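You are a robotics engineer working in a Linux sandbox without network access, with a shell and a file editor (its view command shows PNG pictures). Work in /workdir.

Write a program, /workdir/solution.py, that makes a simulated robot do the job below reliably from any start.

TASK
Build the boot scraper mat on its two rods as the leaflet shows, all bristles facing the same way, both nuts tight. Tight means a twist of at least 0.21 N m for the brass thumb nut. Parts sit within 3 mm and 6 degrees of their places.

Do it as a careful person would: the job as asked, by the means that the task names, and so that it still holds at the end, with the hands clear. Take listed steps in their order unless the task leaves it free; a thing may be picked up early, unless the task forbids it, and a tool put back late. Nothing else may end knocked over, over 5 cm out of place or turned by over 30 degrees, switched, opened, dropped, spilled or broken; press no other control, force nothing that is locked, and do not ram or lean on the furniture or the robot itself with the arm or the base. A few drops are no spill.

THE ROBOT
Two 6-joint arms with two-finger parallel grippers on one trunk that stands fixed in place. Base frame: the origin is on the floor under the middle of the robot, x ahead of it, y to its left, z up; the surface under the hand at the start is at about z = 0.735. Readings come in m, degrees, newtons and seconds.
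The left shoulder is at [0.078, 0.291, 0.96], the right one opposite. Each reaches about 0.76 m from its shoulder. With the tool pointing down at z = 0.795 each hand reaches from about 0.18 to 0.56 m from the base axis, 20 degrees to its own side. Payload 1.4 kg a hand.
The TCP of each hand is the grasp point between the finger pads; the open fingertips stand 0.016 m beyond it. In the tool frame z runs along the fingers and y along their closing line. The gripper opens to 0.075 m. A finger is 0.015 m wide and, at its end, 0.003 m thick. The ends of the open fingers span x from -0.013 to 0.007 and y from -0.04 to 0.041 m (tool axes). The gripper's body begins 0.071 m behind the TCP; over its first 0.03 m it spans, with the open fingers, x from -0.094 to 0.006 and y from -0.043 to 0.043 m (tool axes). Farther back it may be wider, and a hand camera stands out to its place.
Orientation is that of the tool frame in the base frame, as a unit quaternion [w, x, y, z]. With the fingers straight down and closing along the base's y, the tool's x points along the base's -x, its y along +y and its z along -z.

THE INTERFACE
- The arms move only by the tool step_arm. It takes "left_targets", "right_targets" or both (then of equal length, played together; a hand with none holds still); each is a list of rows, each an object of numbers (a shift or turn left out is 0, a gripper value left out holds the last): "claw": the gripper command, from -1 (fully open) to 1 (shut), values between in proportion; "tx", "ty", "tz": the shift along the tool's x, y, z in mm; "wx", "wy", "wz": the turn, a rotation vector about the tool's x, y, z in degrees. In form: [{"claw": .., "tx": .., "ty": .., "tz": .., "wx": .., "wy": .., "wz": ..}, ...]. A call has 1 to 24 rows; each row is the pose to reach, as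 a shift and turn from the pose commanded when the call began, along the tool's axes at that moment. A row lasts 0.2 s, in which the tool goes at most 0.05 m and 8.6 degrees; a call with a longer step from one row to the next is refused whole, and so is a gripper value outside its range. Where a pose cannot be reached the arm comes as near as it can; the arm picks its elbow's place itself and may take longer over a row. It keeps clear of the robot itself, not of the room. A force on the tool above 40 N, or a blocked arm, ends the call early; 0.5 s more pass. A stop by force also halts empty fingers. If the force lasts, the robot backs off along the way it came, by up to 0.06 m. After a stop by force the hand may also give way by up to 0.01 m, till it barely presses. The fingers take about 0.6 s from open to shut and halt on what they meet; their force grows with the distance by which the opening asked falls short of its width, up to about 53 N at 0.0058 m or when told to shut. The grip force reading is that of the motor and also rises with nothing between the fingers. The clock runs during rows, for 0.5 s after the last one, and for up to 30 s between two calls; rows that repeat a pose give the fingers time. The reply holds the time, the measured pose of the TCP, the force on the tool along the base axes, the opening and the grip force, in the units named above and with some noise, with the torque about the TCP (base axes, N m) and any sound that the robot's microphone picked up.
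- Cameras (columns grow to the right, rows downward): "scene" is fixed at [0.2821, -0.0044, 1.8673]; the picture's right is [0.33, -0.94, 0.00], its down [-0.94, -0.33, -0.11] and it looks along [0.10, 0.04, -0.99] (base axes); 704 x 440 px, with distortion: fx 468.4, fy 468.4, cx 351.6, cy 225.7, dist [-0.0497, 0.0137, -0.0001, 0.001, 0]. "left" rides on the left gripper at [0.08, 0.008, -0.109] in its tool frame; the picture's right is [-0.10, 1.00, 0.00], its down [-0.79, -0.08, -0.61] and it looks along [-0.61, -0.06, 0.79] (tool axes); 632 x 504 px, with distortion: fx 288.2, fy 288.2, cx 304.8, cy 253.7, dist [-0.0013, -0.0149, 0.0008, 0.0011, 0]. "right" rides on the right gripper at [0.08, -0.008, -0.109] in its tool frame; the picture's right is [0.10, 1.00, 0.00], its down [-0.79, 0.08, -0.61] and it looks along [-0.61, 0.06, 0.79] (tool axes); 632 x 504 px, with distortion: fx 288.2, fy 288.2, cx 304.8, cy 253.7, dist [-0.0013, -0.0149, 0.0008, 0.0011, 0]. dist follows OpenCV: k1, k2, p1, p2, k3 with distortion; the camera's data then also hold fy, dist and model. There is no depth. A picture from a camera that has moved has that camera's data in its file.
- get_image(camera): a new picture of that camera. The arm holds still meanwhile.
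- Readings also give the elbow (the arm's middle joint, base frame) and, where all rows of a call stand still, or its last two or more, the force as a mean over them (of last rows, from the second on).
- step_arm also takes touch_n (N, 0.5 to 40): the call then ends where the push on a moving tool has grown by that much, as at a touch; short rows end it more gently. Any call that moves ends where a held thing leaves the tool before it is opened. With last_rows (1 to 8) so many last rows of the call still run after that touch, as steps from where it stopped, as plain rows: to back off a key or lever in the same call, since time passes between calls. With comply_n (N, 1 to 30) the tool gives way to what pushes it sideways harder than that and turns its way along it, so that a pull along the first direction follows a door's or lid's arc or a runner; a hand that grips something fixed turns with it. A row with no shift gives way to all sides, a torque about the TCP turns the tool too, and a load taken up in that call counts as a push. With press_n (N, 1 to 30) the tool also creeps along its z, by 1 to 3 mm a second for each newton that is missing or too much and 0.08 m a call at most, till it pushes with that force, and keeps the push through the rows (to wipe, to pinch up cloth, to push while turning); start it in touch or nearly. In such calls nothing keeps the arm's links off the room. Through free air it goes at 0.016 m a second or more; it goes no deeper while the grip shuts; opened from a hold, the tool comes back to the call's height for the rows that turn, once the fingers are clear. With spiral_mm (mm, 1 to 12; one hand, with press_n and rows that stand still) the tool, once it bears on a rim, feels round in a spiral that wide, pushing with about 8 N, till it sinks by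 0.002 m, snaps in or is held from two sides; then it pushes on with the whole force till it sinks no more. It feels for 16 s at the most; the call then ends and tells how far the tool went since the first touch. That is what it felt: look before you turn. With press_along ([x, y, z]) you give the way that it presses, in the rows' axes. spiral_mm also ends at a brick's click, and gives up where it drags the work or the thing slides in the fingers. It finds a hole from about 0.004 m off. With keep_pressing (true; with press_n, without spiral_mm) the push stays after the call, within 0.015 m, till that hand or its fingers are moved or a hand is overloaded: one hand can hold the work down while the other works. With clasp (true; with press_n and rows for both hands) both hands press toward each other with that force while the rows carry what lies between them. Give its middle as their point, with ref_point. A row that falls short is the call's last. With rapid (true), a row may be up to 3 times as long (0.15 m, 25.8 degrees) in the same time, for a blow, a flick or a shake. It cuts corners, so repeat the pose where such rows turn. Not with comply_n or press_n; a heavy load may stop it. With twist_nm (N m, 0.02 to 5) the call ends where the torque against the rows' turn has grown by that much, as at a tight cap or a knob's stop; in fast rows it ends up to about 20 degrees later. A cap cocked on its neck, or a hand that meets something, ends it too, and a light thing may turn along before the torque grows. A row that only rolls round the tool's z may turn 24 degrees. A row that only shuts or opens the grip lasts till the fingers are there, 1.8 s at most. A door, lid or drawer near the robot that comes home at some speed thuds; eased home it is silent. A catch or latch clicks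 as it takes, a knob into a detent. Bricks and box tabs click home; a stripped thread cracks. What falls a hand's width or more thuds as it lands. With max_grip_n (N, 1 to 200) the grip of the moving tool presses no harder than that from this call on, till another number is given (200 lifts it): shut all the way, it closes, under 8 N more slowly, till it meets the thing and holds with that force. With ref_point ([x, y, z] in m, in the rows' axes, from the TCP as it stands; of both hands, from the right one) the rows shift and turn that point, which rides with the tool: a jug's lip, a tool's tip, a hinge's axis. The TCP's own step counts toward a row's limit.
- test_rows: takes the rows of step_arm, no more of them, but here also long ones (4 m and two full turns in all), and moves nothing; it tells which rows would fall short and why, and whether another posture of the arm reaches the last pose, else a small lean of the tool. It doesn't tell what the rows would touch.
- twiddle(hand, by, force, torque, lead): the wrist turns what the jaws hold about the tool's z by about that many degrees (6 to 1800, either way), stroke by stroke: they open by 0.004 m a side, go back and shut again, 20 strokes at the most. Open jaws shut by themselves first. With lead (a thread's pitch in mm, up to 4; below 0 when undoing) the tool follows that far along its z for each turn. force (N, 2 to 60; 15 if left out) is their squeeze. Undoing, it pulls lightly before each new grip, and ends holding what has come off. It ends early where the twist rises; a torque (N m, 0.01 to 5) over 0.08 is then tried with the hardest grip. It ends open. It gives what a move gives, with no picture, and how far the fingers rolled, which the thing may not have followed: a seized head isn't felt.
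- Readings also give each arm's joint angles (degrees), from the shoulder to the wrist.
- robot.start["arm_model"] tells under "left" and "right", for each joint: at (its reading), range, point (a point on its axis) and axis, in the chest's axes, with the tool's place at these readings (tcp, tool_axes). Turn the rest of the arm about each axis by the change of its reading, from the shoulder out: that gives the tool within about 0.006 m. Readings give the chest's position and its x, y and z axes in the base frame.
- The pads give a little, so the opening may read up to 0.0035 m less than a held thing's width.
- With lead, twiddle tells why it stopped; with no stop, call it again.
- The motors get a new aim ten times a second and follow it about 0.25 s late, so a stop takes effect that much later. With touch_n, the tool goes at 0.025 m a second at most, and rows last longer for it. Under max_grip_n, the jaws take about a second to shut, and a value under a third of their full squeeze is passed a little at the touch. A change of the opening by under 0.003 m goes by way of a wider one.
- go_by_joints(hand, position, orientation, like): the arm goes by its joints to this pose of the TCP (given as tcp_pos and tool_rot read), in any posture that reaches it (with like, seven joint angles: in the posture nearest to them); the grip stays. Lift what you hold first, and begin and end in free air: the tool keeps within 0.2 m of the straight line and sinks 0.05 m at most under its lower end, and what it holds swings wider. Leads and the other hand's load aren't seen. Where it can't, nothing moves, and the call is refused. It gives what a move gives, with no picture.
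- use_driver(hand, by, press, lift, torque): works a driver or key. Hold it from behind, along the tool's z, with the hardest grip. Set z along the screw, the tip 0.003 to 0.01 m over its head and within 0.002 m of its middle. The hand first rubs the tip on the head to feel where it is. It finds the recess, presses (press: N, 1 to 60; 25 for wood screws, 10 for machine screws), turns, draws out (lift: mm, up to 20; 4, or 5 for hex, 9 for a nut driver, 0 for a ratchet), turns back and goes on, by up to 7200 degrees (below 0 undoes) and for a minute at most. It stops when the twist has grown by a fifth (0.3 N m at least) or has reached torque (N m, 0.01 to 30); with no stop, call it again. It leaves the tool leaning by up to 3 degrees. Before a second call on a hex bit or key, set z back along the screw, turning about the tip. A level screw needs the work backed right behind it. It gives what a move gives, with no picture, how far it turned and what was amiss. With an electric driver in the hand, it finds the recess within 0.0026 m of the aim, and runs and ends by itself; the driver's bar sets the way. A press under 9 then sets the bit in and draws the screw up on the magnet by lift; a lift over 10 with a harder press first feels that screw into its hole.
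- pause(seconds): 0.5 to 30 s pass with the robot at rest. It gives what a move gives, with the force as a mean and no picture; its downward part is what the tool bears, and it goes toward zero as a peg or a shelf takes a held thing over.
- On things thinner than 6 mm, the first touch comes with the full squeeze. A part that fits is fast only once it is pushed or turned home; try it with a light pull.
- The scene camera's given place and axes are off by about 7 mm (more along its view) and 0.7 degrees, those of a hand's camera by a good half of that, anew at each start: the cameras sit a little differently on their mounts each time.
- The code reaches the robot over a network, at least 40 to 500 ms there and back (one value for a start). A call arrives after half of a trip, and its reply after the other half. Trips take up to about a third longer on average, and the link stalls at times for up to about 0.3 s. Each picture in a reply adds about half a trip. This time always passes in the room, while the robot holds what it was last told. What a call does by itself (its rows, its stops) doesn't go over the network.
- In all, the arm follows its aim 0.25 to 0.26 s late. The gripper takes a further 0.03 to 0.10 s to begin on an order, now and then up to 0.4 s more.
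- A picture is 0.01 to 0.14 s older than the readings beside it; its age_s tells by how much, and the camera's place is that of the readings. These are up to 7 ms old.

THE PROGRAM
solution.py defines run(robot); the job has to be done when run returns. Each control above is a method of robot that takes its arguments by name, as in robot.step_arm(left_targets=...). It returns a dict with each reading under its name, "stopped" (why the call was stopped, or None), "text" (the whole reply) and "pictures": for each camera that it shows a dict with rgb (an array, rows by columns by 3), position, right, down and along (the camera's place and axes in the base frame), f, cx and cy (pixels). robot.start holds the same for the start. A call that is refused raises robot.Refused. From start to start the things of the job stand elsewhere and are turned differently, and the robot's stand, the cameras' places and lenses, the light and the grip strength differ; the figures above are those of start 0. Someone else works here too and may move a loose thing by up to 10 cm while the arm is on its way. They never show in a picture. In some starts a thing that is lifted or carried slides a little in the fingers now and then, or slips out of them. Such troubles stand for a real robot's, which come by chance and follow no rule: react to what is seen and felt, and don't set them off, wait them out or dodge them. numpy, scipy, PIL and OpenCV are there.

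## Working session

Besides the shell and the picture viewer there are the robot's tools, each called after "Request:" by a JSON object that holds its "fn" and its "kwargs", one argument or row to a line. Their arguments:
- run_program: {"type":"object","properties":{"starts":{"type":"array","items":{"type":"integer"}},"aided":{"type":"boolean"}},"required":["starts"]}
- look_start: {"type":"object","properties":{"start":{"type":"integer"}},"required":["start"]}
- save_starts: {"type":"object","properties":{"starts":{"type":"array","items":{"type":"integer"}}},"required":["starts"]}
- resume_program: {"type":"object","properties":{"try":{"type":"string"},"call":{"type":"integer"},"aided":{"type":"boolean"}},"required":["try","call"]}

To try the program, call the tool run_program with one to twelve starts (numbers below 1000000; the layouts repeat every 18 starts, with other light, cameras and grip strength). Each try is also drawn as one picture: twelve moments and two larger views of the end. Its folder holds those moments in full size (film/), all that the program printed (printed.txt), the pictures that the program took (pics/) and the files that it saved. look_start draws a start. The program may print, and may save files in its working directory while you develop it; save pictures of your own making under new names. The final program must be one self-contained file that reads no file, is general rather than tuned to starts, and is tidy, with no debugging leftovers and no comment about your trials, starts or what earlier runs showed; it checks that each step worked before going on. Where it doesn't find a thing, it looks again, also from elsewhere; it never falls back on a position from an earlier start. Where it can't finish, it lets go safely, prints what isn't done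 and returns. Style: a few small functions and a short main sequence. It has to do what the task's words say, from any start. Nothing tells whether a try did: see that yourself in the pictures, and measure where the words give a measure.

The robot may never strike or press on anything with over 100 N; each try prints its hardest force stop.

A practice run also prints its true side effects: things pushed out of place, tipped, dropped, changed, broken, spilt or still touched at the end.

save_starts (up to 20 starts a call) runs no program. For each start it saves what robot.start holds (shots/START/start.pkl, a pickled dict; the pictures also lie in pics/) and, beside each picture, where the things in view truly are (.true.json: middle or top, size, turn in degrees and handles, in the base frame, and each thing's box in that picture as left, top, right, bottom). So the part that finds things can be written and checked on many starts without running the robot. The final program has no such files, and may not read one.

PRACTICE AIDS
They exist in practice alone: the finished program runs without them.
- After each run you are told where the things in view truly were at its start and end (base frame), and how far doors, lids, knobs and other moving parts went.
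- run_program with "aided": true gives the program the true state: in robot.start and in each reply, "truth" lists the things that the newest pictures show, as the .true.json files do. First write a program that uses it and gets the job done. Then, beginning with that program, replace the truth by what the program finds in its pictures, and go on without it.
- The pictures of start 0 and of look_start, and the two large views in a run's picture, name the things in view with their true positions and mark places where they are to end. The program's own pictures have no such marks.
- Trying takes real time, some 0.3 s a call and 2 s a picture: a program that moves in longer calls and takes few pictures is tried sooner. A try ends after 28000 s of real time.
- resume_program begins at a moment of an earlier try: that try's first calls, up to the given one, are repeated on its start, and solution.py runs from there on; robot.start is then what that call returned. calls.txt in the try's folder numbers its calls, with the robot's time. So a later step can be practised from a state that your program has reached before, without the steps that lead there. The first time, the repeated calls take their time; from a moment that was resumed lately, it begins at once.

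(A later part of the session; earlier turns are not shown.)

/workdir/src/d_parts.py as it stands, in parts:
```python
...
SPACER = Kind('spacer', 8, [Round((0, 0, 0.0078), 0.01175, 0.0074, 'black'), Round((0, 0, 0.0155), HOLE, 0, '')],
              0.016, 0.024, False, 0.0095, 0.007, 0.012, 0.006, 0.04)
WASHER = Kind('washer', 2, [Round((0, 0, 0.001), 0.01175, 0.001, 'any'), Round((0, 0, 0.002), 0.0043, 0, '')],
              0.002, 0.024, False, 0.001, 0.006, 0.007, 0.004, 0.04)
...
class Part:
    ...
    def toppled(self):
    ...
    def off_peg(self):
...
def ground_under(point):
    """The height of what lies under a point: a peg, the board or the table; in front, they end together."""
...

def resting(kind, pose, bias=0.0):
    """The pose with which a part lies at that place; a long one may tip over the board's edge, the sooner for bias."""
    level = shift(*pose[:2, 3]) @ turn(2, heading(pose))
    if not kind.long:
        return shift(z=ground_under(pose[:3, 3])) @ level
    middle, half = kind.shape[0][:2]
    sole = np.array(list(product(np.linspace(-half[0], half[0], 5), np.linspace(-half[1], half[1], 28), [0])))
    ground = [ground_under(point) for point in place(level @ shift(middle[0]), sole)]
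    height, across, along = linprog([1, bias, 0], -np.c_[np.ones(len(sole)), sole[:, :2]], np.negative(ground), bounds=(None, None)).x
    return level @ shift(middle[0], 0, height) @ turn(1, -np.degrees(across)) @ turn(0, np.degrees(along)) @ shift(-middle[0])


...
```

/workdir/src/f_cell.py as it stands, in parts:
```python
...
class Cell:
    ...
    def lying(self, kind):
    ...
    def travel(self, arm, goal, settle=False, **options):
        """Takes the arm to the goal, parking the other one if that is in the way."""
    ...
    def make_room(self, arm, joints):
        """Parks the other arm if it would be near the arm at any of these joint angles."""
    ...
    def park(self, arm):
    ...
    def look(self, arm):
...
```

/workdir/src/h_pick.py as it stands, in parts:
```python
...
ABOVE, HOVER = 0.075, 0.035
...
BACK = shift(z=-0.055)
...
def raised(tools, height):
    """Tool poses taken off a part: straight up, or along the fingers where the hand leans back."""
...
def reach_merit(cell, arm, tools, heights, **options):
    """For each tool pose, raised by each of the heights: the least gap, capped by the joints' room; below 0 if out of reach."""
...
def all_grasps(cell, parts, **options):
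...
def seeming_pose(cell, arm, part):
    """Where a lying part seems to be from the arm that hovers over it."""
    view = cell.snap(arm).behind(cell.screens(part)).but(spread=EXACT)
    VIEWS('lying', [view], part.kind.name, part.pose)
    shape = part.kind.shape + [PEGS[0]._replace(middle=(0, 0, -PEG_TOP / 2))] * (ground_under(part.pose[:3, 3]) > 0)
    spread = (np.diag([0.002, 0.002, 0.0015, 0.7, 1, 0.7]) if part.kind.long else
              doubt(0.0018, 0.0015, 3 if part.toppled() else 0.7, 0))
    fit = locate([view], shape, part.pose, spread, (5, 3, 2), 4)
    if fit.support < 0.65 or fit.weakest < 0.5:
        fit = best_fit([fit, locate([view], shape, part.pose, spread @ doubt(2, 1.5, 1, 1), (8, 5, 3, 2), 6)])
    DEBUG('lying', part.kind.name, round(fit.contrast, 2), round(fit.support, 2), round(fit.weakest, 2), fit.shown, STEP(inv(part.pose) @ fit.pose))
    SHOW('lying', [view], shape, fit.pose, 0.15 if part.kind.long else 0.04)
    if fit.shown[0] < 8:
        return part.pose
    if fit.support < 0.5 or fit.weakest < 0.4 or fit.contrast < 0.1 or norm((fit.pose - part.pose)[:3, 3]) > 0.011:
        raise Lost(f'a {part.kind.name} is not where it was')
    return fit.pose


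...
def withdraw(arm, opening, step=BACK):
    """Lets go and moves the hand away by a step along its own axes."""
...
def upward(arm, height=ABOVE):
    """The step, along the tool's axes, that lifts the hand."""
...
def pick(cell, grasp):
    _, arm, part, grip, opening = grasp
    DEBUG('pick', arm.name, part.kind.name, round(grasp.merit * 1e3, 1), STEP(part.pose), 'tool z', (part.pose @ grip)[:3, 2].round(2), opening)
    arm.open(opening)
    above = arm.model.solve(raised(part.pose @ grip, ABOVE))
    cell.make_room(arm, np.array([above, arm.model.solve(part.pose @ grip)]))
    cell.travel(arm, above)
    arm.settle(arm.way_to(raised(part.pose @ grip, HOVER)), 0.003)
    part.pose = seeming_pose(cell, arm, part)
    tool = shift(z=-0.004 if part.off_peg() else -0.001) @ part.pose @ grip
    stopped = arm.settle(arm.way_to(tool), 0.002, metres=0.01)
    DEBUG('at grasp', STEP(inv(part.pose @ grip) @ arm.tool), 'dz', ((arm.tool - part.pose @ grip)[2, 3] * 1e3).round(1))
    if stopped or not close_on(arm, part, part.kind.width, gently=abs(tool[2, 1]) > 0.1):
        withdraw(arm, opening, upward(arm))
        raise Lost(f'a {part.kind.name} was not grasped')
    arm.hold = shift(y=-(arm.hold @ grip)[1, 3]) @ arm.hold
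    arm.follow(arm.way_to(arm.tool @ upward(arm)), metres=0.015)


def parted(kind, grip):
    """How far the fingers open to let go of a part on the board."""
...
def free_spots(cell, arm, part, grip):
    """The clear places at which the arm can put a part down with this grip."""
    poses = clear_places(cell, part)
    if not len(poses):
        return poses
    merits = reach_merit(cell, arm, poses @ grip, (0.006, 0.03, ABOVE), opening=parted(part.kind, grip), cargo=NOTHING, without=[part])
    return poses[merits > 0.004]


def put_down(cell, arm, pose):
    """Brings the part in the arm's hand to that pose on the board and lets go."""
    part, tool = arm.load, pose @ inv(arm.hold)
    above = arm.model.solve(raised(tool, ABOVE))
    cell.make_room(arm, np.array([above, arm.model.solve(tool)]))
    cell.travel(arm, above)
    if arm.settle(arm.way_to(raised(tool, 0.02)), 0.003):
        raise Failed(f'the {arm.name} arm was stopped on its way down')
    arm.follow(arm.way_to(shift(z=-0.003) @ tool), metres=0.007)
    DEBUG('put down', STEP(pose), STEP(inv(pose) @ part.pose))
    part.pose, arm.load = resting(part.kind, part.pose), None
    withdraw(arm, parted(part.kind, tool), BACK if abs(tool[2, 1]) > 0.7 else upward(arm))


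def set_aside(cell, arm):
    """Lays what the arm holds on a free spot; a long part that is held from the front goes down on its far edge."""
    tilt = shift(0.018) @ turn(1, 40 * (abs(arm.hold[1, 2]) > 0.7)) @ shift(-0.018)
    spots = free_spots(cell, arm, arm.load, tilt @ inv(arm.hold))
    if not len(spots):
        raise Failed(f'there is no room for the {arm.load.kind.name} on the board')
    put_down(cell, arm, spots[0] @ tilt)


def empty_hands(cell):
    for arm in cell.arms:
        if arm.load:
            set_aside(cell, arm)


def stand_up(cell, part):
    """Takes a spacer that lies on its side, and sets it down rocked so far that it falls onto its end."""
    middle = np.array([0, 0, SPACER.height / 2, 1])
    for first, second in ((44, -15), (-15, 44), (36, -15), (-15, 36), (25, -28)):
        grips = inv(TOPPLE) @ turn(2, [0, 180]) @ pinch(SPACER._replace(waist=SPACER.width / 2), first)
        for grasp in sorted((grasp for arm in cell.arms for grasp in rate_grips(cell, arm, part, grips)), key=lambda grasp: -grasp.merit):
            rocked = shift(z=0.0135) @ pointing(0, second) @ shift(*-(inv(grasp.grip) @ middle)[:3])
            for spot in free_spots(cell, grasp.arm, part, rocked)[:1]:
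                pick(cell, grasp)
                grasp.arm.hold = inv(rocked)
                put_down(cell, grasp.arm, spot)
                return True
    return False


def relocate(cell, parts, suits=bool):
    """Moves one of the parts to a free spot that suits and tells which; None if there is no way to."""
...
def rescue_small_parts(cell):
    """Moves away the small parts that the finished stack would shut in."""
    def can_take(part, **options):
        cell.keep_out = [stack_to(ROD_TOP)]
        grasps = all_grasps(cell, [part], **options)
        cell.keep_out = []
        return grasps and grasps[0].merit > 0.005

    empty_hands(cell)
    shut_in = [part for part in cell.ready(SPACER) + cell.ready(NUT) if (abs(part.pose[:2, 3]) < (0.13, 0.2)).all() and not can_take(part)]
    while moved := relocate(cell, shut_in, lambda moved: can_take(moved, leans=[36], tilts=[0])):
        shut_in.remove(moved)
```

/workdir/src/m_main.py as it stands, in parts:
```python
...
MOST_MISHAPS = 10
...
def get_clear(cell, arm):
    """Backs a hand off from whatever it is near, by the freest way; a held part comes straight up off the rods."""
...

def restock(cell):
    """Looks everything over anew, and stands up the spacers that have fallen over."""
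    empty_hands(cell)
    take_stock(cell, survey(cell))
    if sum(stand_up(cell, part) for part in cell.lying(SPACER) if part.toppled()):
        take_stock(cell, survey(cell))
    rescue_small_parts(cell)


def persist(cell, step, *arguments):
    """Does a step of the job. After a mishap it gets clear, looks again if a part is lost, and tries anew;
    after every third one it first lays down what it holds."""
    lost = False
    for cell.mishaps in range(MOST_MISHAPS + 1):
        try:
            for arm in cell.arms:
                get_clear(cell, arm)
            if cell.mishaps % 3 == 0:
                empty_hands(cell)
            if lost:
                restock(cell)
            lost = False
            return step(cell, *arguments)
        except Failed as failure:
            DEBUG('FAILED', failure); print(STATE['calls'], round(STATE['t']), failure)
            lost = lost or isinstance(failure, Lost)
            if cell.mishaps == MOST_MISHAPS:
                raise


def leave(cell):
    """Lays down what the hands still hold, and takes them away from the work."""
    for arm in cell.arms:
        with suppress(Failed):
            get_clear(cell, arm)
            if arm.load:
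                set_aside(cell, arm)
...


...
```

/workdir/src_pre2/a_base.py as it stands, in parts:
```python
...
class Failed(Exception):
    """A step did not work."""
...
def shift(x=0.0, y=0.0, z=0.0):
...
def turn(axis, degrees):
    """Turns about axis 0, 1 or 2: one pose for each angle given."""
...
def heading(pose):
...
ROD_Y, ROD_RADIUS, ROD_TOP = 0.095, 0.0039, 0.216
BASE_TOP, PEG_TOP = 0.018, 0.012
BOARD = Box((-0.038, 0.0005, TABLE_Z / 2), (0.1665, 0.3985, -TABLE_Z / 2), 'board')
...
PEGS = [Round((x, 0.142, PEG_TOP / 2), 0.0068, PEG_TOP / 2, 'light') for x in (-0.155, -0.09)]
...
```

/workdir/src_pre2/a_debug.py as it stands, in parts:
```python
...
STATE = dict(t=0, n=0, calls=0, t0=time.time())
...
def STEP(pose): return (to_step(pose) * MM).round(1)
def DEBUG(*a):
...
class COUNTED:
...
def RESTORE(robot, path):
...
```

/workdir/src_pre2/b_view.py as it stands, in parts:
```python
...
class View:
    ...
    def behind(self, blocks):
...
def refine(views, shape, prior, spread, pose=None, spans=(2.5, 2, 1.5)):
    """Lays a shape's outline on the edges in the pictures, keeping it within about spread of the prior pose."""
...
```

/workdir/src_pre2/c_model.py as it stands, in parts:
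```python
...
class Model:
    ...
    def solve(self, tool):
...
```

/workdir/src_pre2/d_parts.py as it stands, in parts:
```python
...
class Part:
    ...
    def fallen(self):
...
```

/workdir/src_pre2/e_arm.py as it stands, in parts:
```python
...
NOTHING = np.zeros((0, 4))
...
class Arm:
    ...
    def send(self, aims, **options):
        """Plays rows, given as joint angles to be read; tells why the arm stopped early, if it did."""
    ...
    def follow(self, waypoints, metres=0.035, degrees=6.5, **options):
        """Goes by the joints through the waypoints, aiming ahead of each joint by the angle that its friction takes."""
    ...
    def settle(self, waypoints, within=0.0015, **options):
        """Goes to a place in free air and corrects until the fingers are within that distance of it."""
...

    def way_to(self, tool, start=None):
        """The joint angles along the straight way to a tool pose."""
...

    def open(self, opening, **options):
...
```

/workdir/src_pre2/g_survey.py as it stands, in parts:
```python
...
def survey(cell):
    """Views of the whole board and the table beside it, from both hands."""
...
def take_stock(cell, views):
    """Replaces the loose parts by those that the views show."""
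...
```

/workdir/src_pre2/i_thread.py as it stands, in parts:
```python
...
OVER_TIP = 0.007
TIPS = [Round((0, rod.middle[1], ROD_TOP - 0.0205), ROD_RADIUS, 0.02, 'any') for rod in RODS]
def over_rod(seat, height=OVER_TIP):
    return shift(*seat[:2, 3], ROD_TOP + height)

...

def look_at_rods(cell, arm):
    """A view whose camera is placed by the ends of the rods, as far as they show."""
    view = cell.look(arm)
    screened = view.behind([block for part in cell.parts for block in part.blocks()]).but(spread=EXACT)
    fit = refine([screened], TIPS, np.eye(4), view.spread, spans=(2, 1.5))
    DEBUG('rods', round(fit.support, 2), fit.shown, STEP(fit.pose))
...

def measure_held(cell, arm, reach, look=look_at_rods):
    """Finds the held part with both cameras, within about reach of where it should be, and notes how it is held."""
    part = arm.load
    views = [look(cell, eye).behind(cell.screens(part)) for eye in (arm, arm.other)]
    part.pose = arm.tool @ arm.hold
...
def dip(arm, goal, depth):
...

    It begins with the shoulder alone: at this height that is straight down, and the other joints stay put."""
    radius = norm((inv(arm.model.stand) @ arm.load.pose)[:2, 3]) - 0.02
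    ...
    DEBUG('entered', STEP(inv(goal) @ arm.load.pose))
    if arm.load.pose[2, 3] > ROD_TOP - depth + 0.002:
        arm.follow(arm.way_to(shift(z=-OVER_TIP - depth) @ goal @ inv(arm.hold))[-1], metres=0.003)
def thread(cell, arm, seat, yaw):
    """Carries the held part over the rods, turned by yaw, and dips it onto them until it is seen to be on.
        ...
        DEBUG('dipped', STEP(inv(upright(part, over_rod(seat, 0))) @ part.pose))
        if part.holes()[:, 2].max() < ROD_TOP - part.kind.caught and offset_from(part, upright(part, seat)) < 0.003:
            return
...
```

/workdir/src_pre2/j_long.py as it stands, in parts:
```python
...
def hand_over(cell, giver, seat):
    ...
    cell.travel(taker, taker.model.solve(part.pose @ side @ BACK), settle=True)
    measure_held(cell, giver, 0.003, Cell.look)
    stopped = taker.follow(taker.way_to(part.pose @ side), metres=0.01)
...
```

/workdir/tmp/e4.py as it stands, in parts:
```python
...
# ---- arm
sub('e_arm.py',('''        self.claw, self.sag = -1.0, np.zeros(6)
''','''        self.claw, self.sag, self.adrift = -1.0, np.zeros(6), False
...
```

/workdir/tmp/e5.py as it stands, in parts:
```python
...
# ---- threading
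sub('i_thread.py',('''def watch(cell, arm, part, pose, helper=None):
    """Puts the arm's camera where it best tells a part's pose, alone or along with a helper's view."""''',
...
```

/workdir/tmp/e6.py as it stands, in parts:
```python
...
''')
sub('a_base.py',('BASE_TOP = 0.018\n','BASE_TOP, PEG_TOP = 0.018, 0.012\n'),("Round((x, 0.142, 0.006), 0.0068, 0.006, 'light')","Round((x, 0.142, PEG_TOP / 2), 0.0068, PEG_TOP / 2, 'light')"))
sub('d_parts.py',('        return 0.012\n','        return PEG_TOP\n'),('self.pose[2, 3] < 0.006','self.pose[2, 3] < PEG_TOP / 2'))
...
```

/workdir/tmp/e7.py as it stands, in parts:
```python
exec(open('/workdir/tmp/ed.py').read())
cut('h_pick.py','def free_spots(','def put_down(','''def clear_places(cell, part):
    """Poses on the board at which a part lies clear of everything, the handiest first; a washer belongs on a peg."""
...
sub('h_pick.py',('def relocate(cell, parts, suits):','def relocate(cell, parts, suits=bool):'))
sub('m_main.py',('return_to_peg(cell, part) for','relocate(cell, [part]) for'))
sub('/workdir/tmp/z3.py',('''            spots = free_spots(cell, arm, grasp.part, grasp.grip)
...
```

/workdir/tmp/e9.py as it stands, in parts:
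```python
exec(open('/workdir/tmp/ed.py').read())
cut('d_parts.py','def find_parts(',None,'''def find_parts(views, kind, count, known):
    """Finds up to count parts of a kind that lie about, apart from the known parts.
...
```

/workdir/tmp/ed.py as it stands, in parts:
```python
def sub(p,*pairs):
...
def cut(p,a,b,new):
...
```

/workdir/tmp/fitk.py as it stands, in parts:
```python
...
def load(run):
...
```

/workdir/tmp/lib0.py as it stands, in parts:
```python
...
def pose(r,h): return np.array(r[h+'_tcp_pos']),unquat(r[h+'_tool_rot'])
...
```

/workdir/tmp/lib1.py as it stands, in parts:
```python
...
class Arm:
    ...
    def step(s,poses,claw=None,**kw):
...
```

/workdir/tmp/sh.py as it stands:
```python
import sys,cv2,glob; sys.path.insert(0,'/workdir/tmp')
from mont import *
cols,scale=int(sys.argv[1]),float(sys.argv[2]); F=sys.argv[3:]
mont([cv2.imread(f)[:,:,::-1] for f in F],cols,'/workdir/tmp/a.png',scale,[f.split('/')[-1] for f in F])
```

View /workdir/runs/018_start37/v001_146_lying.jpg

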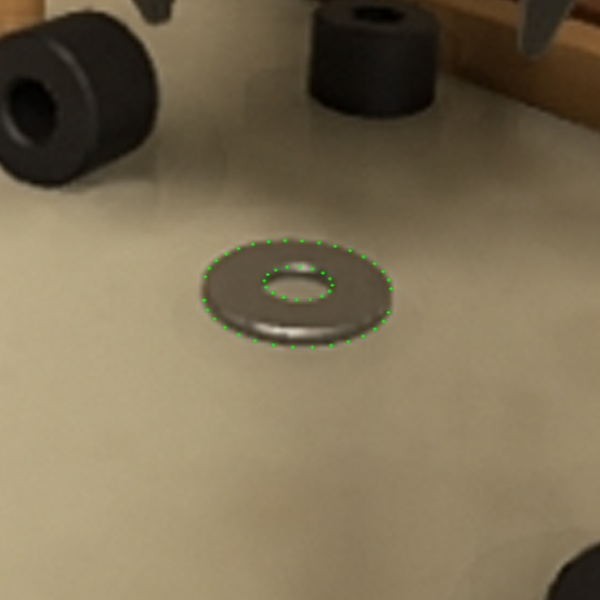

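```bash
cd /workdir && cp src_pre2/*.py src/ && cat > tmp/e1.py <<'EOF'
exec(open('/workdir/tmp/ed.py').read())
sub('h_pick.py',
('''def stand_up(cell, part):''','''def empty_hands(cell):
    for arm in cell.arms:
        if arm.load:
            set_aside(cell, arm)


def stand_up(cell, part):'''),
('''    shut_in = [part''','''    empty_hands(cell)
    shut_in = [part'''),
('''    if not len(poses):
        return poses
    merits = reach_merit(cell, arm, poses @ grip, (0.006, 0.03, ABOVE), opening=parted(part.kind, grip), cargo=NOTHING, without=[part])
    return poses[merits > 0.004]
''','''    for tool, heights in ((grip, (0.006, 0.03, ABOVE)), (grip @ BACK, [0.006])):
        if len(poses):
            poses = poses[reach_merit(cell, arm, poses @ tool, heights, opening=parted(part.kind, grip), cargo=NOTHING, without=[part]) > 0.004]
    return poses
'''),
('''    DEBUG('put down',''','''    if ground_under(pose[:3, 3]) == PEG_TOP:
        arm.feel_for_pin()
    DEBUG('put down','''))
sub('e_arm.py',('''    def way_to(self''','''    def feel_for_pin(self):
        self.send(np.array([self.aim]), press_n=8, spiral_mm=8)
        self.aim, self.adrift = self.read, True

    def way_to(self'''))
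cut('m_main.py','def restock(cell):','def leave(cell):','''def restock(cell):
    """Looks everything over anew, and puts right what has fallen."""
    empty_hands(cell)
    take_stock(cell, survey(cell))
    righted = [stand_up(cell, part) for part in cell.lying(SPACER) if part.toppled()]
    righted += [relocate(cell, [part]) for part in cell.lying(WASHER) if part.off_peg()]
    if any(righted):
        take_stock(cell, survey(cell))
    rescue_small_parts(cell)


def persist(cell, step, *arguments):
    """Does a step of the job. After a mishap it gets clear, looks again if a part is lost, and tries anew;
    after every third one it first lays down what it holds."""
    lost = False
    for cell.mishaps in range(MOST_MISHAPS + 1):
        try:
            for arm in cell.arms:
                get_clear(cell, arm)
            if cell.mishaps % 3 == 0:
                empty_hands(cell)
            if lost:
                restock(cell)
            lost = False
            return step(cell, *arguments)
        except Failed as failure:
            DEBUG('FAILED', failure); print(STATE['calls'], round(STATE['t']), failure)
            lost = lost or isinstance(failure, Lost)
            if cell.mishaps == MOST_MISHAPS:
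                raise


''')
EOF
python3 tmp/e1.py && cat > tmp/z4.py <<'EOF'

def run(robot):
    cell = RESTORE(COUNTED(robot), '/workdir/runs/016_start37/state113.pkl')
    take_stock(cell, survey(cell))
    part = cell.lying(WASHER)[0]
    for k in range(3):
        try:
            print(relocate(cell, [part]), STEP(part.pose))
            part.pose = shift(*min(PEGS, key=lambda peg: norm(part.pose[:2, 3] - peg.middle[:2])).middle[:2], PEG_TOP)
            if k == 2: break
            grasp = all_grasps(cell, [part], leans=[0], tilts=[0])[k]
            pick(cell, grasp)
            put_down(cell, grasp.arm, shift(-0.115, 0.028 - 0.01 * k, 0.005) @ turn(2, heading(part.pose)))
        except Failed as f:
            print(f); empty_hands(cell); take_stock(cell, survey(cell)); part = cell.lying(WASHER)[0]
    leave(cell)
    print('end', STATE['calls'], round(STATE['t']), round(time.time() - STATE['t0']))
EOF
tmp/mk.sh tmp/z4.py
```

```text
2058 solution.py
```

Request:
{"fn": "resume_program", "kwargs": {
  "try": "016_start37",
  "call": 113
}}

```text
start 37: the program ran to its end; ended at 652 s after 115 calls; force stops 0; side effects: none; picture: runs/019_start37/film.png
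truly, at the start (base frame, m): coir bristle bar middle [0.441, 0.224, 0.758], turned 0.0 degrees; black spacer middle [0.428, -0.082, 0.755], turned 124.0 degrees; black spacer middle [0.278, 0.037, 0.755], turned -57.0 degrees; dark wooden slat middle [0.442, -0.195, 0.756], turned 0.0 degrees; black spacer middle [0.372, -0.136, 0.755], turned 101.0 degrees; black spacer middle [0.423, 0.09, 0.755], turned -126.0 degrees; coir bristle bar middle [0.441, 0.301, 0.758], turned 0.0 degrees; black spacer middle [0.539, 0.088, 0.755], turned 30.0 degrees; black spacer middle [0.31, 0.117, 0.755], turned -25.0 degrees; dark wooden slat middle [0.442, -0.265, 0.756], turned 0.0 degrees; black spacer middle [0.333, -0.03, 0.755], turned -18.0 degrees; black spacer middle [0.423, -0.029, 0.755], turned -57.0 degrees; coir bristle bar middle [0.43, 0.461, 0.746], turned -172.0 degrees; dark wooden slat middle [0.454, -0.383, 0.756], turned 170.0 degrees; wide washer middle [0.321, 0.157, 0.76], turned 90.0 degrees; wide washer middle [0.386, 0.157, 0.76], turned 90.0 degrees
truly, at the end (base frame, m): coir bristle bar middle [0.441, 0.224, 0.758], turned 0.0 degrees; black spacer middle [0.428, -0.082, 0.755], turned 124.0 degrees; black spacer middle [0.278, 0.037, 0.755], turned -57.0 degrees; dark wooden slat middle [0.442, -0.195, 0.756], turned 0.0 degrees; black spacer middle [0.36, 0.094, 0.758], turned -72.0 degrees; coir bristle bar middle [0.441, 0.301, 0.758], turned 0.0 degrees; black spacer middle [0.415, -0.317, 0.758], turned 17.0 degrees; dark wooden slat middle [0.446, -0.265, 0.756], turned 0.0 degrees; black spacer middle [0.333, -0.03, 0.755], turned -18.0 degrees; black spacer middle [0.423, -0.029, 0.755], turned -57.0 degrees; coir bristle bar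 middle [0.43, 0.461, 0.746], turned -172.0 degrees; dark wooden slat middle [0.454, -0.383, 0.756], turned 170.0 degrees; wide washer middle [0.321, 0.182, 0.748], turned -37.0 degrees; brass thumb nut middle [0.275, -0.1, 0.755], turned 90.0 degrees
a washer is not where it was
a washer is not where it was
<<run_path>.Part object at 0x7f462e87db50> [-157.5  142.5   12.    -0.    -0.  -140.8]
end 228 652 479
```

```bash
cd /workdir && grep -v "washer 0\.[0-4]\|spacer 0\.\|slat 0\.\|nut 0\.\|bar 0\.\|fix " runs/019_start37/debug.txt | awk '/^\[(14[1-9]|15[0-9]|2[0-2][0-9]) /' | cut -c1-420 | grep -v "send r.*w 0.04\|send l.*w 0.05"; ls runs/019_start37/*.jpg
```

```text
[141 371s c35]    send l 1  err [ 1.4  0.4 -0.6] F [-0.4, 0.3, 0.4] M [0.01, 0.01, -0.01] w 0.0418 
[142 377s c36]    send l 24  err [-0.3  0.2  3.6] F [1.1, -0.5, 0.3] M [-0.02, 0.01, -0.04] w 0.0418 
[143 379s c36]    send l 4  err [1.3 0.2 3.3] F [-0.6, 0.6, -0.4] M [0.02, 0.0, 0.02] w 0.0418 
[144 381s c36]    send l 6  err [ 1.8 -1.5  5.3] F [-0.9, -0.3, 0.3] M [-0.01, -0.02, -0.01] w 0.0418 
[144 381s c36]    settle [1.6 1.3 0.6] [-0.19 -0.41  0.49 -0.44 -0.23 -0.22]
[145 381s c37] lying washer 0.5 0.45 0.39 [48.] [-0.5 -3.3  0.6  0.1 -0.  -0. ]
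[145 381s c37]    show v002_145_lying.jpg
[147 389s c37]    send l 11  err [0.9 0.4 6.3] F [1.0, -1.1, 0.6] M [0.01, -0.02, 0.01] w 0.0418 
[149 394s c37]    send l 15  err [ 0.5 -0.6 -2.3] F [1.6, -0.6, -0.5] M [0.02, -0.05, -0.01] w 0.0418 
[151 400s c38]    send l 20  err [-0.2 -0.9  4.9] F [-1.9, 0.0, -0.6] M [-0.01, 0.0, -0.02] w 0.0418 
[153 405s c38]    send l 12  err [ 2.4  1.5 -5.7] F [1.7, 0.1, -0.5] M [0.01, -0.01, -0.04] w 0.0418 
[155 410s c39]    send l 15  err [0.9 0.4 1.3] F [0.1, -1.1, 0.6] M [0.0, 0.01, 0.02] w 0.0418 
[157 413s c39]    send l 10  err [ 1.5 -1.8  3.5] F [-1.2, -1.0, -0.5] M [-0.03, 0.01, 0.0] w 0.0418 
[159 420s c40]    send l 21  err [1.1 0.6 1.3] F [0.9, 0.2, 0.3] M [-0.01, 0.03, 0.03] w 0.0418 
[204 553s c81]    show v004_204_fix.jpg
[204 553s c108] washer 0.71 0.9 0.83 0.8 [48. 48. 48. 48.] [-114.5   28.3    0.1   -0.    -0.1    0. ]
[204 553s c112] stock [('bristle bar', 3), ('slat', 3), ('spacer', 8), ('nut', 2), ('washer', 1)]
[204 553s c112] pick left washer 5.5 [-114.5   28.3    0.1   -0.    -0.1    0. ] tool z [ 0. -0. -1.] 0.041999999999999996
[205 585s c112]    send l 1  err [-0.2 -1.  -1.4] F [-0.7, 0.2, 1.3] M [-0.02, 0.01, 0.0] w 0.0418 
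[206 590s c112]    send l 23  err [1.6 0.6 3.5] F [-0.2, 0.4, 0.2] M [0.01, -0.05, 0.01] w 0.0418 
[207 593s c112]    send l 6  err [ 1.4 -2.5  6.2] F [-0.6, -0.4, 0.7] M [0.0, 0.01, 0.01] w 0.0418 
[207 593s c112]    settle [0.2 0.4 1.6] [ 0.06 -0.44  0.32 -0.13  0.04 -0.14]
[208 593s c112] lying washer 0.95 0.73 0.7 [48.] [ 0.5 -2.4  0.3  0.   0.  -0. ]
[208 593s c112]    show v005_208_lying.jpg
[209 596s c112]    send l 8  err [ 3.3 -1.   7.6] F [0.6, 2.2, 3.1] M [-0.04, 0.0, -0.01] w 0.0417 
[209 596s c112]    settle [0.7 1.  3.2] [-0.22 -0.6   0.22  0.11  0.09 -0.07]
[210 597s c112]    send l 1  err [-1.6  0.9  5. ] F [-1.7, 0.9, 0.9] M [-0.01, 0.0, 0.02] w 0.0418 
[210 597s c112]    settle [1.2 0.7 3.4] [ 0.06 -0.5  -0.03  0.12 -0.1   0.1 ]
[211 598s c112]    send l 1  err [ 3.1 -3.1  7.9] F [0.6, -0.5, 2.6] M [0.04, 0.06, -0.01] w 0.0418 
[211 598s c112]    settle [2.1 2.3 3.3] [-0.09 -0.46 -0.15 -0.14  0.03 -0.05]
[212 600s c112]    send l 1  err [ 6.5 -6.3  8.6] F [0.7, -0.2, 3.1] M [0.03, 0.01, -0.04] w 0.0418 
[212 600s c112]    settle [2.  1.4 3.3] [ 0.07 -0.43 -0.14  0.   -0.12 -0.01]
[213 601s c112]    send l 1  err [ 6.1 -5.5  9.3] F [0.5, -0.5, 3.9] M [0.13, 0.0, -0.02] w 0.0418 
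[213 601s c112]    settle [1.7 2.  3.3] [-0.16 -0.43 -0.18  0.01  0.22 -0.12]
[214 602s c112]    send l 1  err [ 6.3 -5.   9.3] F [-0.2, -0.2, 2.6] M [0.04, 0.01, 0.0] w 0.0418 
[214 602s c112]    settle [2.1 1.1 3.3] [ 0.11 -0.45 -0.1  -0.01 -0.12  0.03]
[215 603s c112]    send l 1  err [ 6.7 -6.  10. ] F [0.6, -0.6, 3.9] M [0.08, 0.06, -0.03] w 0.0418 
[215 603s c112]    settle [1.6 2.1 3.3] [-0.14 -0.37 -0.29  0.14  0.15 -0.22]
[216 604s c112]    send l 1  err [ 6.  -4.7  9.9] F [0.7, 0.2, 4.2] M [0.06, 0.03, 0.0] w 0.0418 
[216 604s c112]    settle [2.6 1.3 3. ] [ 0.14 -0.33 -0.26  0.01 -0.12 -0.06]
[216 604s c112] at grasp [-2.6 -1.3  1.   0.4 -0.4 -0.2] dz -1.0
[217 606s c112]    send l 1 {'max_grip_n': 200} err [ 5.3 -2.2  9.6] F [0.9, -0.1, 4.5] M [0.12, -0.02, -0.02] w 0.0219 
[218 608s c112]    send l 9  err [-2.6  1.1 -8.5] F [0.1, 0.4, -1.2] M [0.01, 0.0, 0.0] w 0.0219 
[219 614s c112]    send l 24  err [-0.5  1.9 -1.8] F [-0.1, -0.6, 0.2] M [-0.01, 0.0, -0.02] w 0.0219 
[220 616s c112]    send l 7  err [ 1.5 -2.6  3.5] F [-0.5, 1.0, 0.8] M [0.01, 0.0, -0.02] w 0.022 
[220 616s c112]    settle [0.2 1.4 0.4] [ 0.3  -0.07 -0.07  0.26 -0.14 -0.08]
[221 618s c112]    send l 6  err [ 1.  -0.6 10.1] F [-2.6, 0.0, 8.8] M [-0.03, 0.03, 0.02] w 0.022 
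[222 636s c112]    send l 1 {'press_n': 8, 'spiral_mm': 8} err [-2.  -1.3 10.4] F [-0.2, -1.0, 10.0] M [-0.04, -0.01, -0.01] w 0.022  the left tool went since the first touch: [-0.0005, -0.0003, -0.0006]
[222 636s c112] put down [-155.  142.   12.   -0.   -0. -140.] [ 1.5 -2.   3.2  5.   3.5 -0.9]
[223 637s c112]    send l 1 {'max_grip_n': 200} err [-8.8  6.6 -5.5] F [-1.7, -0.8, 8.5] M [-0.13, -0.13, -0.03] w 0.0416 
[224 640s c112]    send l 9  err [-19.5  17.2 -21.1] F [-0.1, -0.8, -0.8] M [0.02, 0.02, 0.02] w 0.0415 
[225 640s c112] anchor left [ 0.05  0.05  0.   -0.05 -0.    0.05] None
[226 647s c112]    send l 24  err [ 0.5 -0.7 -3.9] F [-0.1, 1.0, -1.9] M [0.01, 0.0, -0.04] w 0.0415 
[227 649s c112]    send l 6  err [ 0.9  0.  -2.5] F [0.5, 0.0, -0.4] M [0.0, 0.0, -0.03] w 0.0415 
runs/019_start37/v001_140_fix.jpg
runs/019_start37/v002_145_lying.jpg
runs/019_start37/v003_177_lying.jpg
runs/019_start37/v004_204_fix.jpg
runs/019_start37/v005_208_lying.jpg
```

```bash
cd /workdir && grep "lying washer" runs/019_start37/debug.txt; python3 tmp/sh.py 3 1 runs/019_start37/v002_145_lying.jpg runs/019_start37/v003_177_lying.jpg runs/019_start37/v005_208_lying.jpg
```

```text
[145 381s c37] lying washer 0.5 0.45 0.39 [48.] [-0.5 -3.3  0.6  0.1 -0.  -0. ]
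[177 490s c76] lying washer 0.48 0.41 0.35 [62.] [-0.1  2.6  1.9  0.1 -0.2  0. ]
[208 593s c112] lying washer 0.95 0.73 0.7 [48.] [ 0.5 -2.4  0.3  0.   0.  -0. ]
```

View /workdir/tmp/a.png

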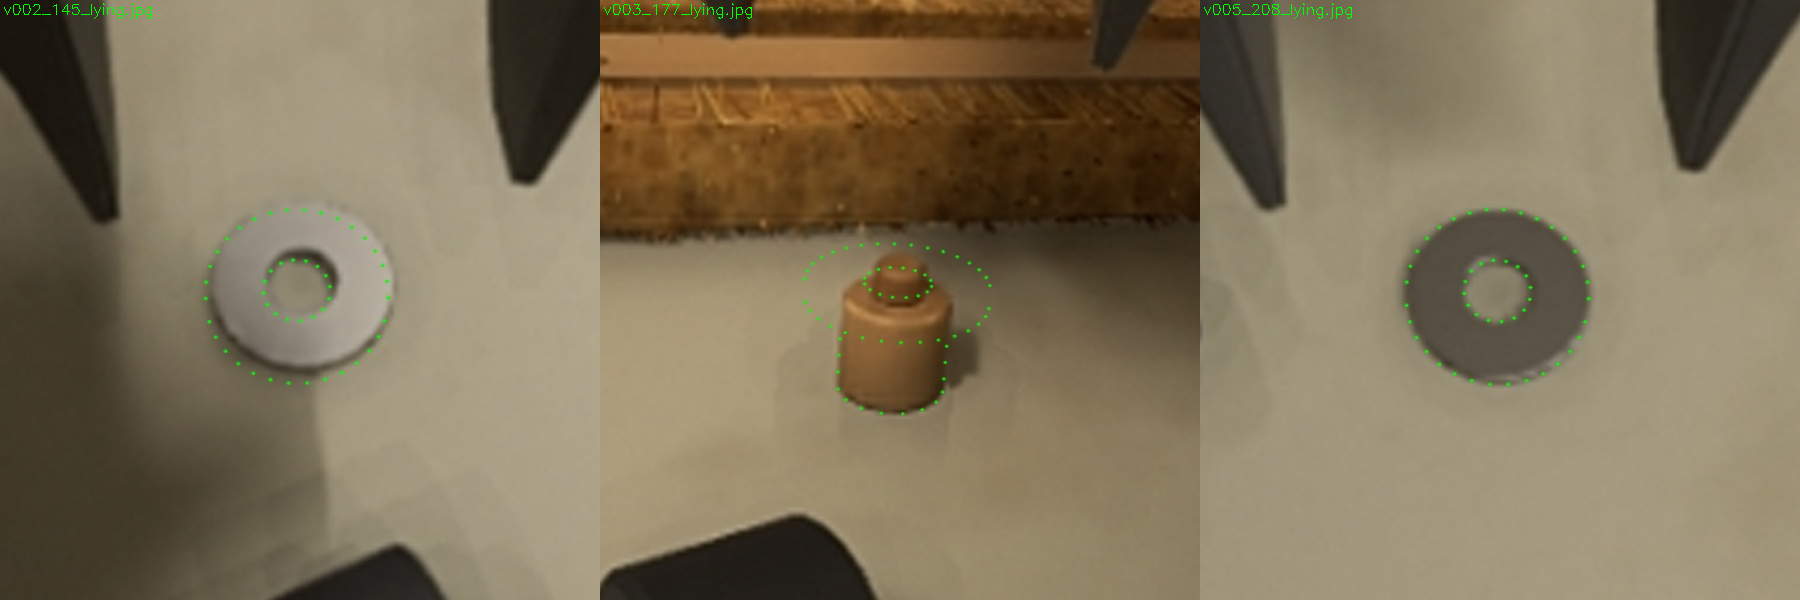

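```bash
cd /workdir && grep -h "\] washer 0" runs/019_start37/debug.txt | grep "\[-1[5][0-9]\.[0-9]* *14\|\[ *-[89][0-9]\.[0-9]* *14" ; echo; for r in runs/014_start*; do grep -h "\] washer 0" $r/debug.txt | head -2 | cut -c1-110; done; sed -n 1,60p tmp/t38.py
```

```text
[140 339s c26] washer 0.17 0.66 0.37 0.32 [38. 48. 48. 48.] [-85.4 144.6  12.   -0.   -0.   -0. ]
[172 449s c65] washer 0.33 0.7 0.54 0.52 [48. 48. 48. 48.] [-90.  142.   11.8  -0.    0.   -0. ]
[204 553s c102] washer 0.18 0.72 0.36 0.36 [48. 48. 48. 48.] [-150.1  143.6   11.5   -0.    -0.     0. ]
[204 553s c103] washer 0.18 0.62 0.38 0.34 [48. 48. 48. 48.] [-90.4 143.8  12.1   0.    0.   -0. ]

[32 62s c76] washer 0.57 0.72 0.79 [48. 48. 48. 48.] True [-155.3  142.    12.1    0.1    0.1    0. ]
[32 62s c76] washer 0.53 0.69 0.76 [42. 48. 48. 48.] True [-90.  142.1  12.   -0.2   0.1   0. ]
[37 83s c85] washer 0.45 0.57 0.8 [48. 48. 36. 48.] True [-155.   141.7   12.1   -0.1   -0.1    0. ]
[37 83s c85] washer 0.44 0.56 0.78 [48. 48. 48. 48.] True [-90.  142.1  12.1   0.1  -0.1   0. ]
[42 106s c101] washer 0.39 0.5 0.78 [48. 48. 48. 48.] True [-154.8  141.6   12.2    0.1    0.1   -0. ]
[42 106s c101] washer 0.29 0.48 0.62 [48. 48. 48. 48.] True [-90.  141.6  12.3  -0.   -0.   -0. ]
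[39 104s c103] washer 0.74 0.84 0.89 [48. 48. 48. 48.] True [-154.8  142.1   12.1    0.2   -0.2   -0. ]
[39 104s c103] washer 0.65 0.71 0.92 [48. 48. 48. 48.] True [-89.9 142.   12.    0.3  -0.1   0. ]
[32 57s c74] washer 0.41 0.63 0.66 [48. 48. 48. 43.] True [-90.2 142.4  12.1  -0.2  -0.1   0. ]
[32 57s c74] washer 0.36 0.58 0.63 [48. 48. 48. 48.] True [-155.2  142.4   12.1   -0.2   -0.1    0. ]
[34 68s c41] washer 0.47 0.62 0.75 [48. 48. 48. 48.] True [-90.2 141.9  12.   -0.   -0.1  -0. ]
[34 68s c41] washer 0.46 0.67 0.68 [48. 48. 48. 48.] True [-155.8  141.5   12.3    0.2    0.2   -0. ]
[32 62s c85] washer 0.36 0.55 0.65 [48. 48. 48. 48.] True [-89.6 141.7  12.1   0.   -0.   -0. ]
[32 62s c85] washer 0.27 0.51 0.53 [48. 48. 48. 48.] True [-154.7  142.1   12.     0.1    0.1    0. ]
[32 54s c29] washer 0.43 0.62 0.68 [48. 48. 48. 48.] True [-154.8  141.6   12.    -0.    -0.1    0. ]
[32 54s c29] washer 0.34 0.54 0.62 [48. 48. 48. 48.] True [-89.9 142.2  12.   -0.    0.1   0. ]
[33 61s c30] washer 0.44 0.6 0.73 [48. 48. 48. 48.] True [-154.5  141.9   12.1    0.    -0.     0. ]
[33 61s c30] washer 0.32 0.62 0.52 [48. 48. 48. 48.] True [-89.7 142.1  12.2  -0.1  -0.   -0. ]
[32 64s c30] washer 0.38 0.6 0.63 [48. 48. 48. 48.] True [-155.3  141.9   12.2    0.     0.     0. ]
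[32 64s c30] washer 0.31 0.55 0.55 [48. 48. 48. 48.] True [-90.  142.4  12.2  -0.2  -0.   -0. ]
from dev import *
import dev,re
out=[]
dev.DEBUG=lambda *a: out.append(a)
kind=next(k for k in KINDS if k.name.endswith(sys.argv[1]))
for f in sys.argv[3:]:
    (V,)=loadviews(f); out.clear(); t=time.time()
    P=find_parts([v.behind(blocks_of(CRADLE+RODS)) for v in V],kind,int(sys.argv[2]),[])
    got=lambda a:any(norm(p.pose[:2,3]*1e3-a[6][:2])<.2 for p in P)
    print(f[5:-4],len(P),' '.join('%s%.0f/%.0f/%.0f%s'%('*'*got(a),100*a[3],100*a[4],100*a[2],('T'*int(norm(a[6][3:5])>30)+'(%.0f,%.0f,%.0f)'%tuple(a[6][:3])) if norm(a[6][3:5])>30 or kind is not SPACER else '') for a in out if a[3]>.42),'%.0fs'%(time.time()-t),flush=True)
```

```bash
cd /workdir && cat > tmp/e1.py <<'EOF'
exec(open('/workdir/tmp/ed.py').read())
sub('e_arm.py',('''    def feel_for_pin(self):
        self.send(np.array([self.aim]), press_n=8, spiral_mm=8)
        self.aim, self.adrift = self.read, True

''',''))
sub('a_base.py',('BASE_TOP, PEG_TOP = 0.018, 0.012','BASE_TOP, PEG_TOP, PIN_TOP = 0.018, 0.012, 0.0185'))
sub('h_pick.py',
('''    tool = shift(z=-0.004 if part.off_peg() else -0.001) @ part.pose @ grip
    stopped = arm.settle(arm.way_to(tool), 0.002, metres=0.01)
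''','''    tool = shift(z=-0.001) @ part.pose @ grip
    stopped = arm.settle(arm.way_to(tool), 0.002, metres=0.01)
    if part.off_peg() and not stopped:
        arm.follow(arm.way_to(shift(z=-0.003) @ tool))
'''))
cut('h_pick.py','def put_down(','def set_aside(','''def lower(cell, arm, tool):
    above = arm.model.solve(raised(tool, ABOVE))
    cell.make_room(arm, np.array([above, arm.model.solve(tool)]))
    cell.travel(arm, above)
    if arm.settle(arm.way_to(raised(tool, 0.02)), 0.003):
        raise Failed(f'the {arm.name} arm was stopped on its way down')
    arm.follow(arm.way_to(shift(z=-0.003) @ tool), metres=0.007)


def put_down(cell, arm, pose):
    """Brings the part in the arm's hand to that pose, on the board or on a peg, and lets go."""
    part, tool = arm.load, pose @ inv(arm.hold)
    if on_peg(pose):
        thread(cell, arm, pose, heading(pose))
        cell.park(arm.other)
    else:
        lower(cell, arm, tool)
    DEBUG('put down', STEP(pose), STEP(inv(pose) @ part.pose))
    part.pose, arm.load = resting(part.kind, part.pose), None
    withdraw(arm, parted(part.kind, tool), BACK if abs(tool[2, 1]) > 0.7 else upward(arm))


''')
sub('h_pick.py',('''* (ground_under(part.pose[:3, 3]) > 0)''','''* on_peg(part.pose)'''))
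sub('d_parts.py',('''def resting(kind''','''def on_peg(pose):
    return bool(ground_under(pose[:3, 3]) == PEG_TOP)


def resting(kind'''))
sub('i_thread.py',
('''    return shift(*seat[:2, 3], ROD_TOP + height)''','''    """The pose at that height over the end of a seat's rod, or of a peg's pin."""
    return shift(*seat[:2, 3], height + (PIN_TOP if on_peg(seat) else ROD_TOP))'''),
('''def look_at_rods(cell, arm):
    """A view whose camera is placed by the ends of the rods, as far as they show."""''','''def look_closely(cell, arm, marks):
    """A view whose camera is placed by these marks, as far as they show."""'''),
('refine([screened], TIPS,','refine([screened], marks,'),
('def measure_held(cell, arm, reach, look=look_at_rods):','def measure_held(cell, arm, reach):'),
('''[look(cell, eye).behind(''','''[look_closely(cell, eye, TIPS if part.pose[2, 3] > 0.06 else PEGS).behind('''),
('''    It begins with the shoulder alone: at this height that''','''    It begins with the shoulder alone: at their height that'''),
('''    if arm.load.pose[2, 3] > ROD_TOP - depth + 0.002:''','''    if arm.load.pose[2, 3] > goal[2, 3] - OVER_TIP - depth + 0.002:'''),
('''.max() < ROD_TOP - part.kind.caught and''','''.max() < over_rod(seat, -part.kind.caught)[2, 3] and'''))
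sub('j_long.py',('0.003, Cell.look)','0.003)'))
EOF
python3 tmp/e1.py && cat > tmp/z4.py <<'EOF'

def run(robot):
    cell = RESTORE(COUNTED(robot), '/workdir/runs/016_start37/state113.pkl')
    take_stock(cell, survey(cell))
    part = next(p for p in cell.lying(WASHER) if p.off_peg())
    for k in range(4):
        try:
            if not part.off_peg():
                grasp = all_grasps(cell, [part], leans=[0], tilts=[0])[k]
                pick(cell, grasp)
                put_down(cell, grasp.arm, shift(-0.115, 0.028 - 0.01 * k, 0.005) @ turn(2, heading(part.pose)))
            print(relocate(cell, [part]), STEP(part.pose))
        except Failed as f:
            print(f); cell.mishaps += 1
            for arm in cell.arms: get_clear(cell, arm)
            empty_hands(cell)
    leave(cell)
    print('end', STATE['calls'], round(STATE['t']), round(time.time() - STATE['t0']))
EOF
tmp/mk.sh tmp/z4.py
```

```text
2068 solution.py
```

Request:
{"fn": "resume_program", "kwargs": {
  "try": "016_start37",
  "call": 113
}}

```text
start 37: the program ran to its end; ended at 661 s after 187 calls; force stops 0; side effects: none; picture: runs/020_start37/film.png
truly, at the start (base frame, m): coir bristle bar middle [0.441, 0.224, 0.758], turned 0.0 degrees; black spacer middle [0.428, -0.082, 0.755], turned 124.0 degrees; black spacer middle [0.278, 0.037, 0.755], turned -57.0 degrees; dark wooden slat middle [0.442, -0.195, 0.756], turned 0.0 degrees; black spacer middle [0.372, -0.136, 0.755], turned 101.0 degrees; black spacer middle [0.423, 0.09, 0.755], turned -126.0 degrees; coir bristle bar middle [0.441, 0.301, 0.758], turned 0.0 degrees; black spacer middle [0.539, 0.088, 0.755], turned 30.0 degrees; black spacer middle [0.31, 0.117, 0.755], turned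 -25.0 degrees; dark wooden slat middle [0.442, -0.265, 0.756], turned 0.0 degrees; black spacer middle [0.333, -0.03, 0.755], turned -18.0 degrees; black spacer middle [0.423, -0.029, 0.755], turned -57.0 degrees; coir bristle bar middle [0.43, 0.461, 0.746], turned -172.0 degrees; dark wooden slat middle [0.454, -0.383, 0.756], turned 170.0 degrees; wide washer middle [0.321, 0.157, 0.76], turned 90.0 degrees; wide washer middle [0.386, 0.157, 0.76], turned 90.0 degrees
truly, at the end (base frame, m): coir bristle bar middle [0.441, 0.224, 0.758], turned 0.0 degrees; black spacer middle [0.428, -0.082, 0.755], turned 124.0 degrees; black spacer middle [0.278, 0.037, 0.755], turned -57.0 degrees; dark wooden slat middle [0.442, -0.195, 0.756], turned 0.0 degrees; black spacer middle [0.36, 0.094, 0.758], turned -72.0 degrees; black spacer middle [0.423, 0.09, 0.755], turned -126.0 degrees; coir bristle bar middle [0.441, 0.301, 0.758], turned 0.0 degrees; black spacer middle [0.415, -0.317, 0.758], turned 17.0 degrees; dark wooden slat middle [0.446, -0.265, 0.756], turned 0.0 degrees; black spacer middle [0.333, -0.03, 0.755], turned -18.0 degrees; black spacer middle [0.423, -0.029, 0.755], turned -57.0 degrees; coir bristle bar middle [0.43, 0.461, 0.746], turned -172.0 degrees; dark wooden slat middle [0.454, -0.383, 0.756], turned 170.0 degrees; wide washer middle [0.359, 0.026, 0.748], turned -25.0 degrees; brass thumb nut middle [0.275, -0.1, 0.755], turned 90.0 degrees; brass thumb nut middle [0.538, 0.019, 0.755], turned 25.0 degrees
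<<run_path>.Part object at 0x7f24ff127e30> [-155.2  142.5   12.     0.     0.    10.1]
<<run_path>.Part object at 0x7f24ff127e30> [-154.4  141.8   12.    -0.    -0.  -169.9]
a washer slipped out of the left hand
a washer is not where it was
end 300 660 496
```

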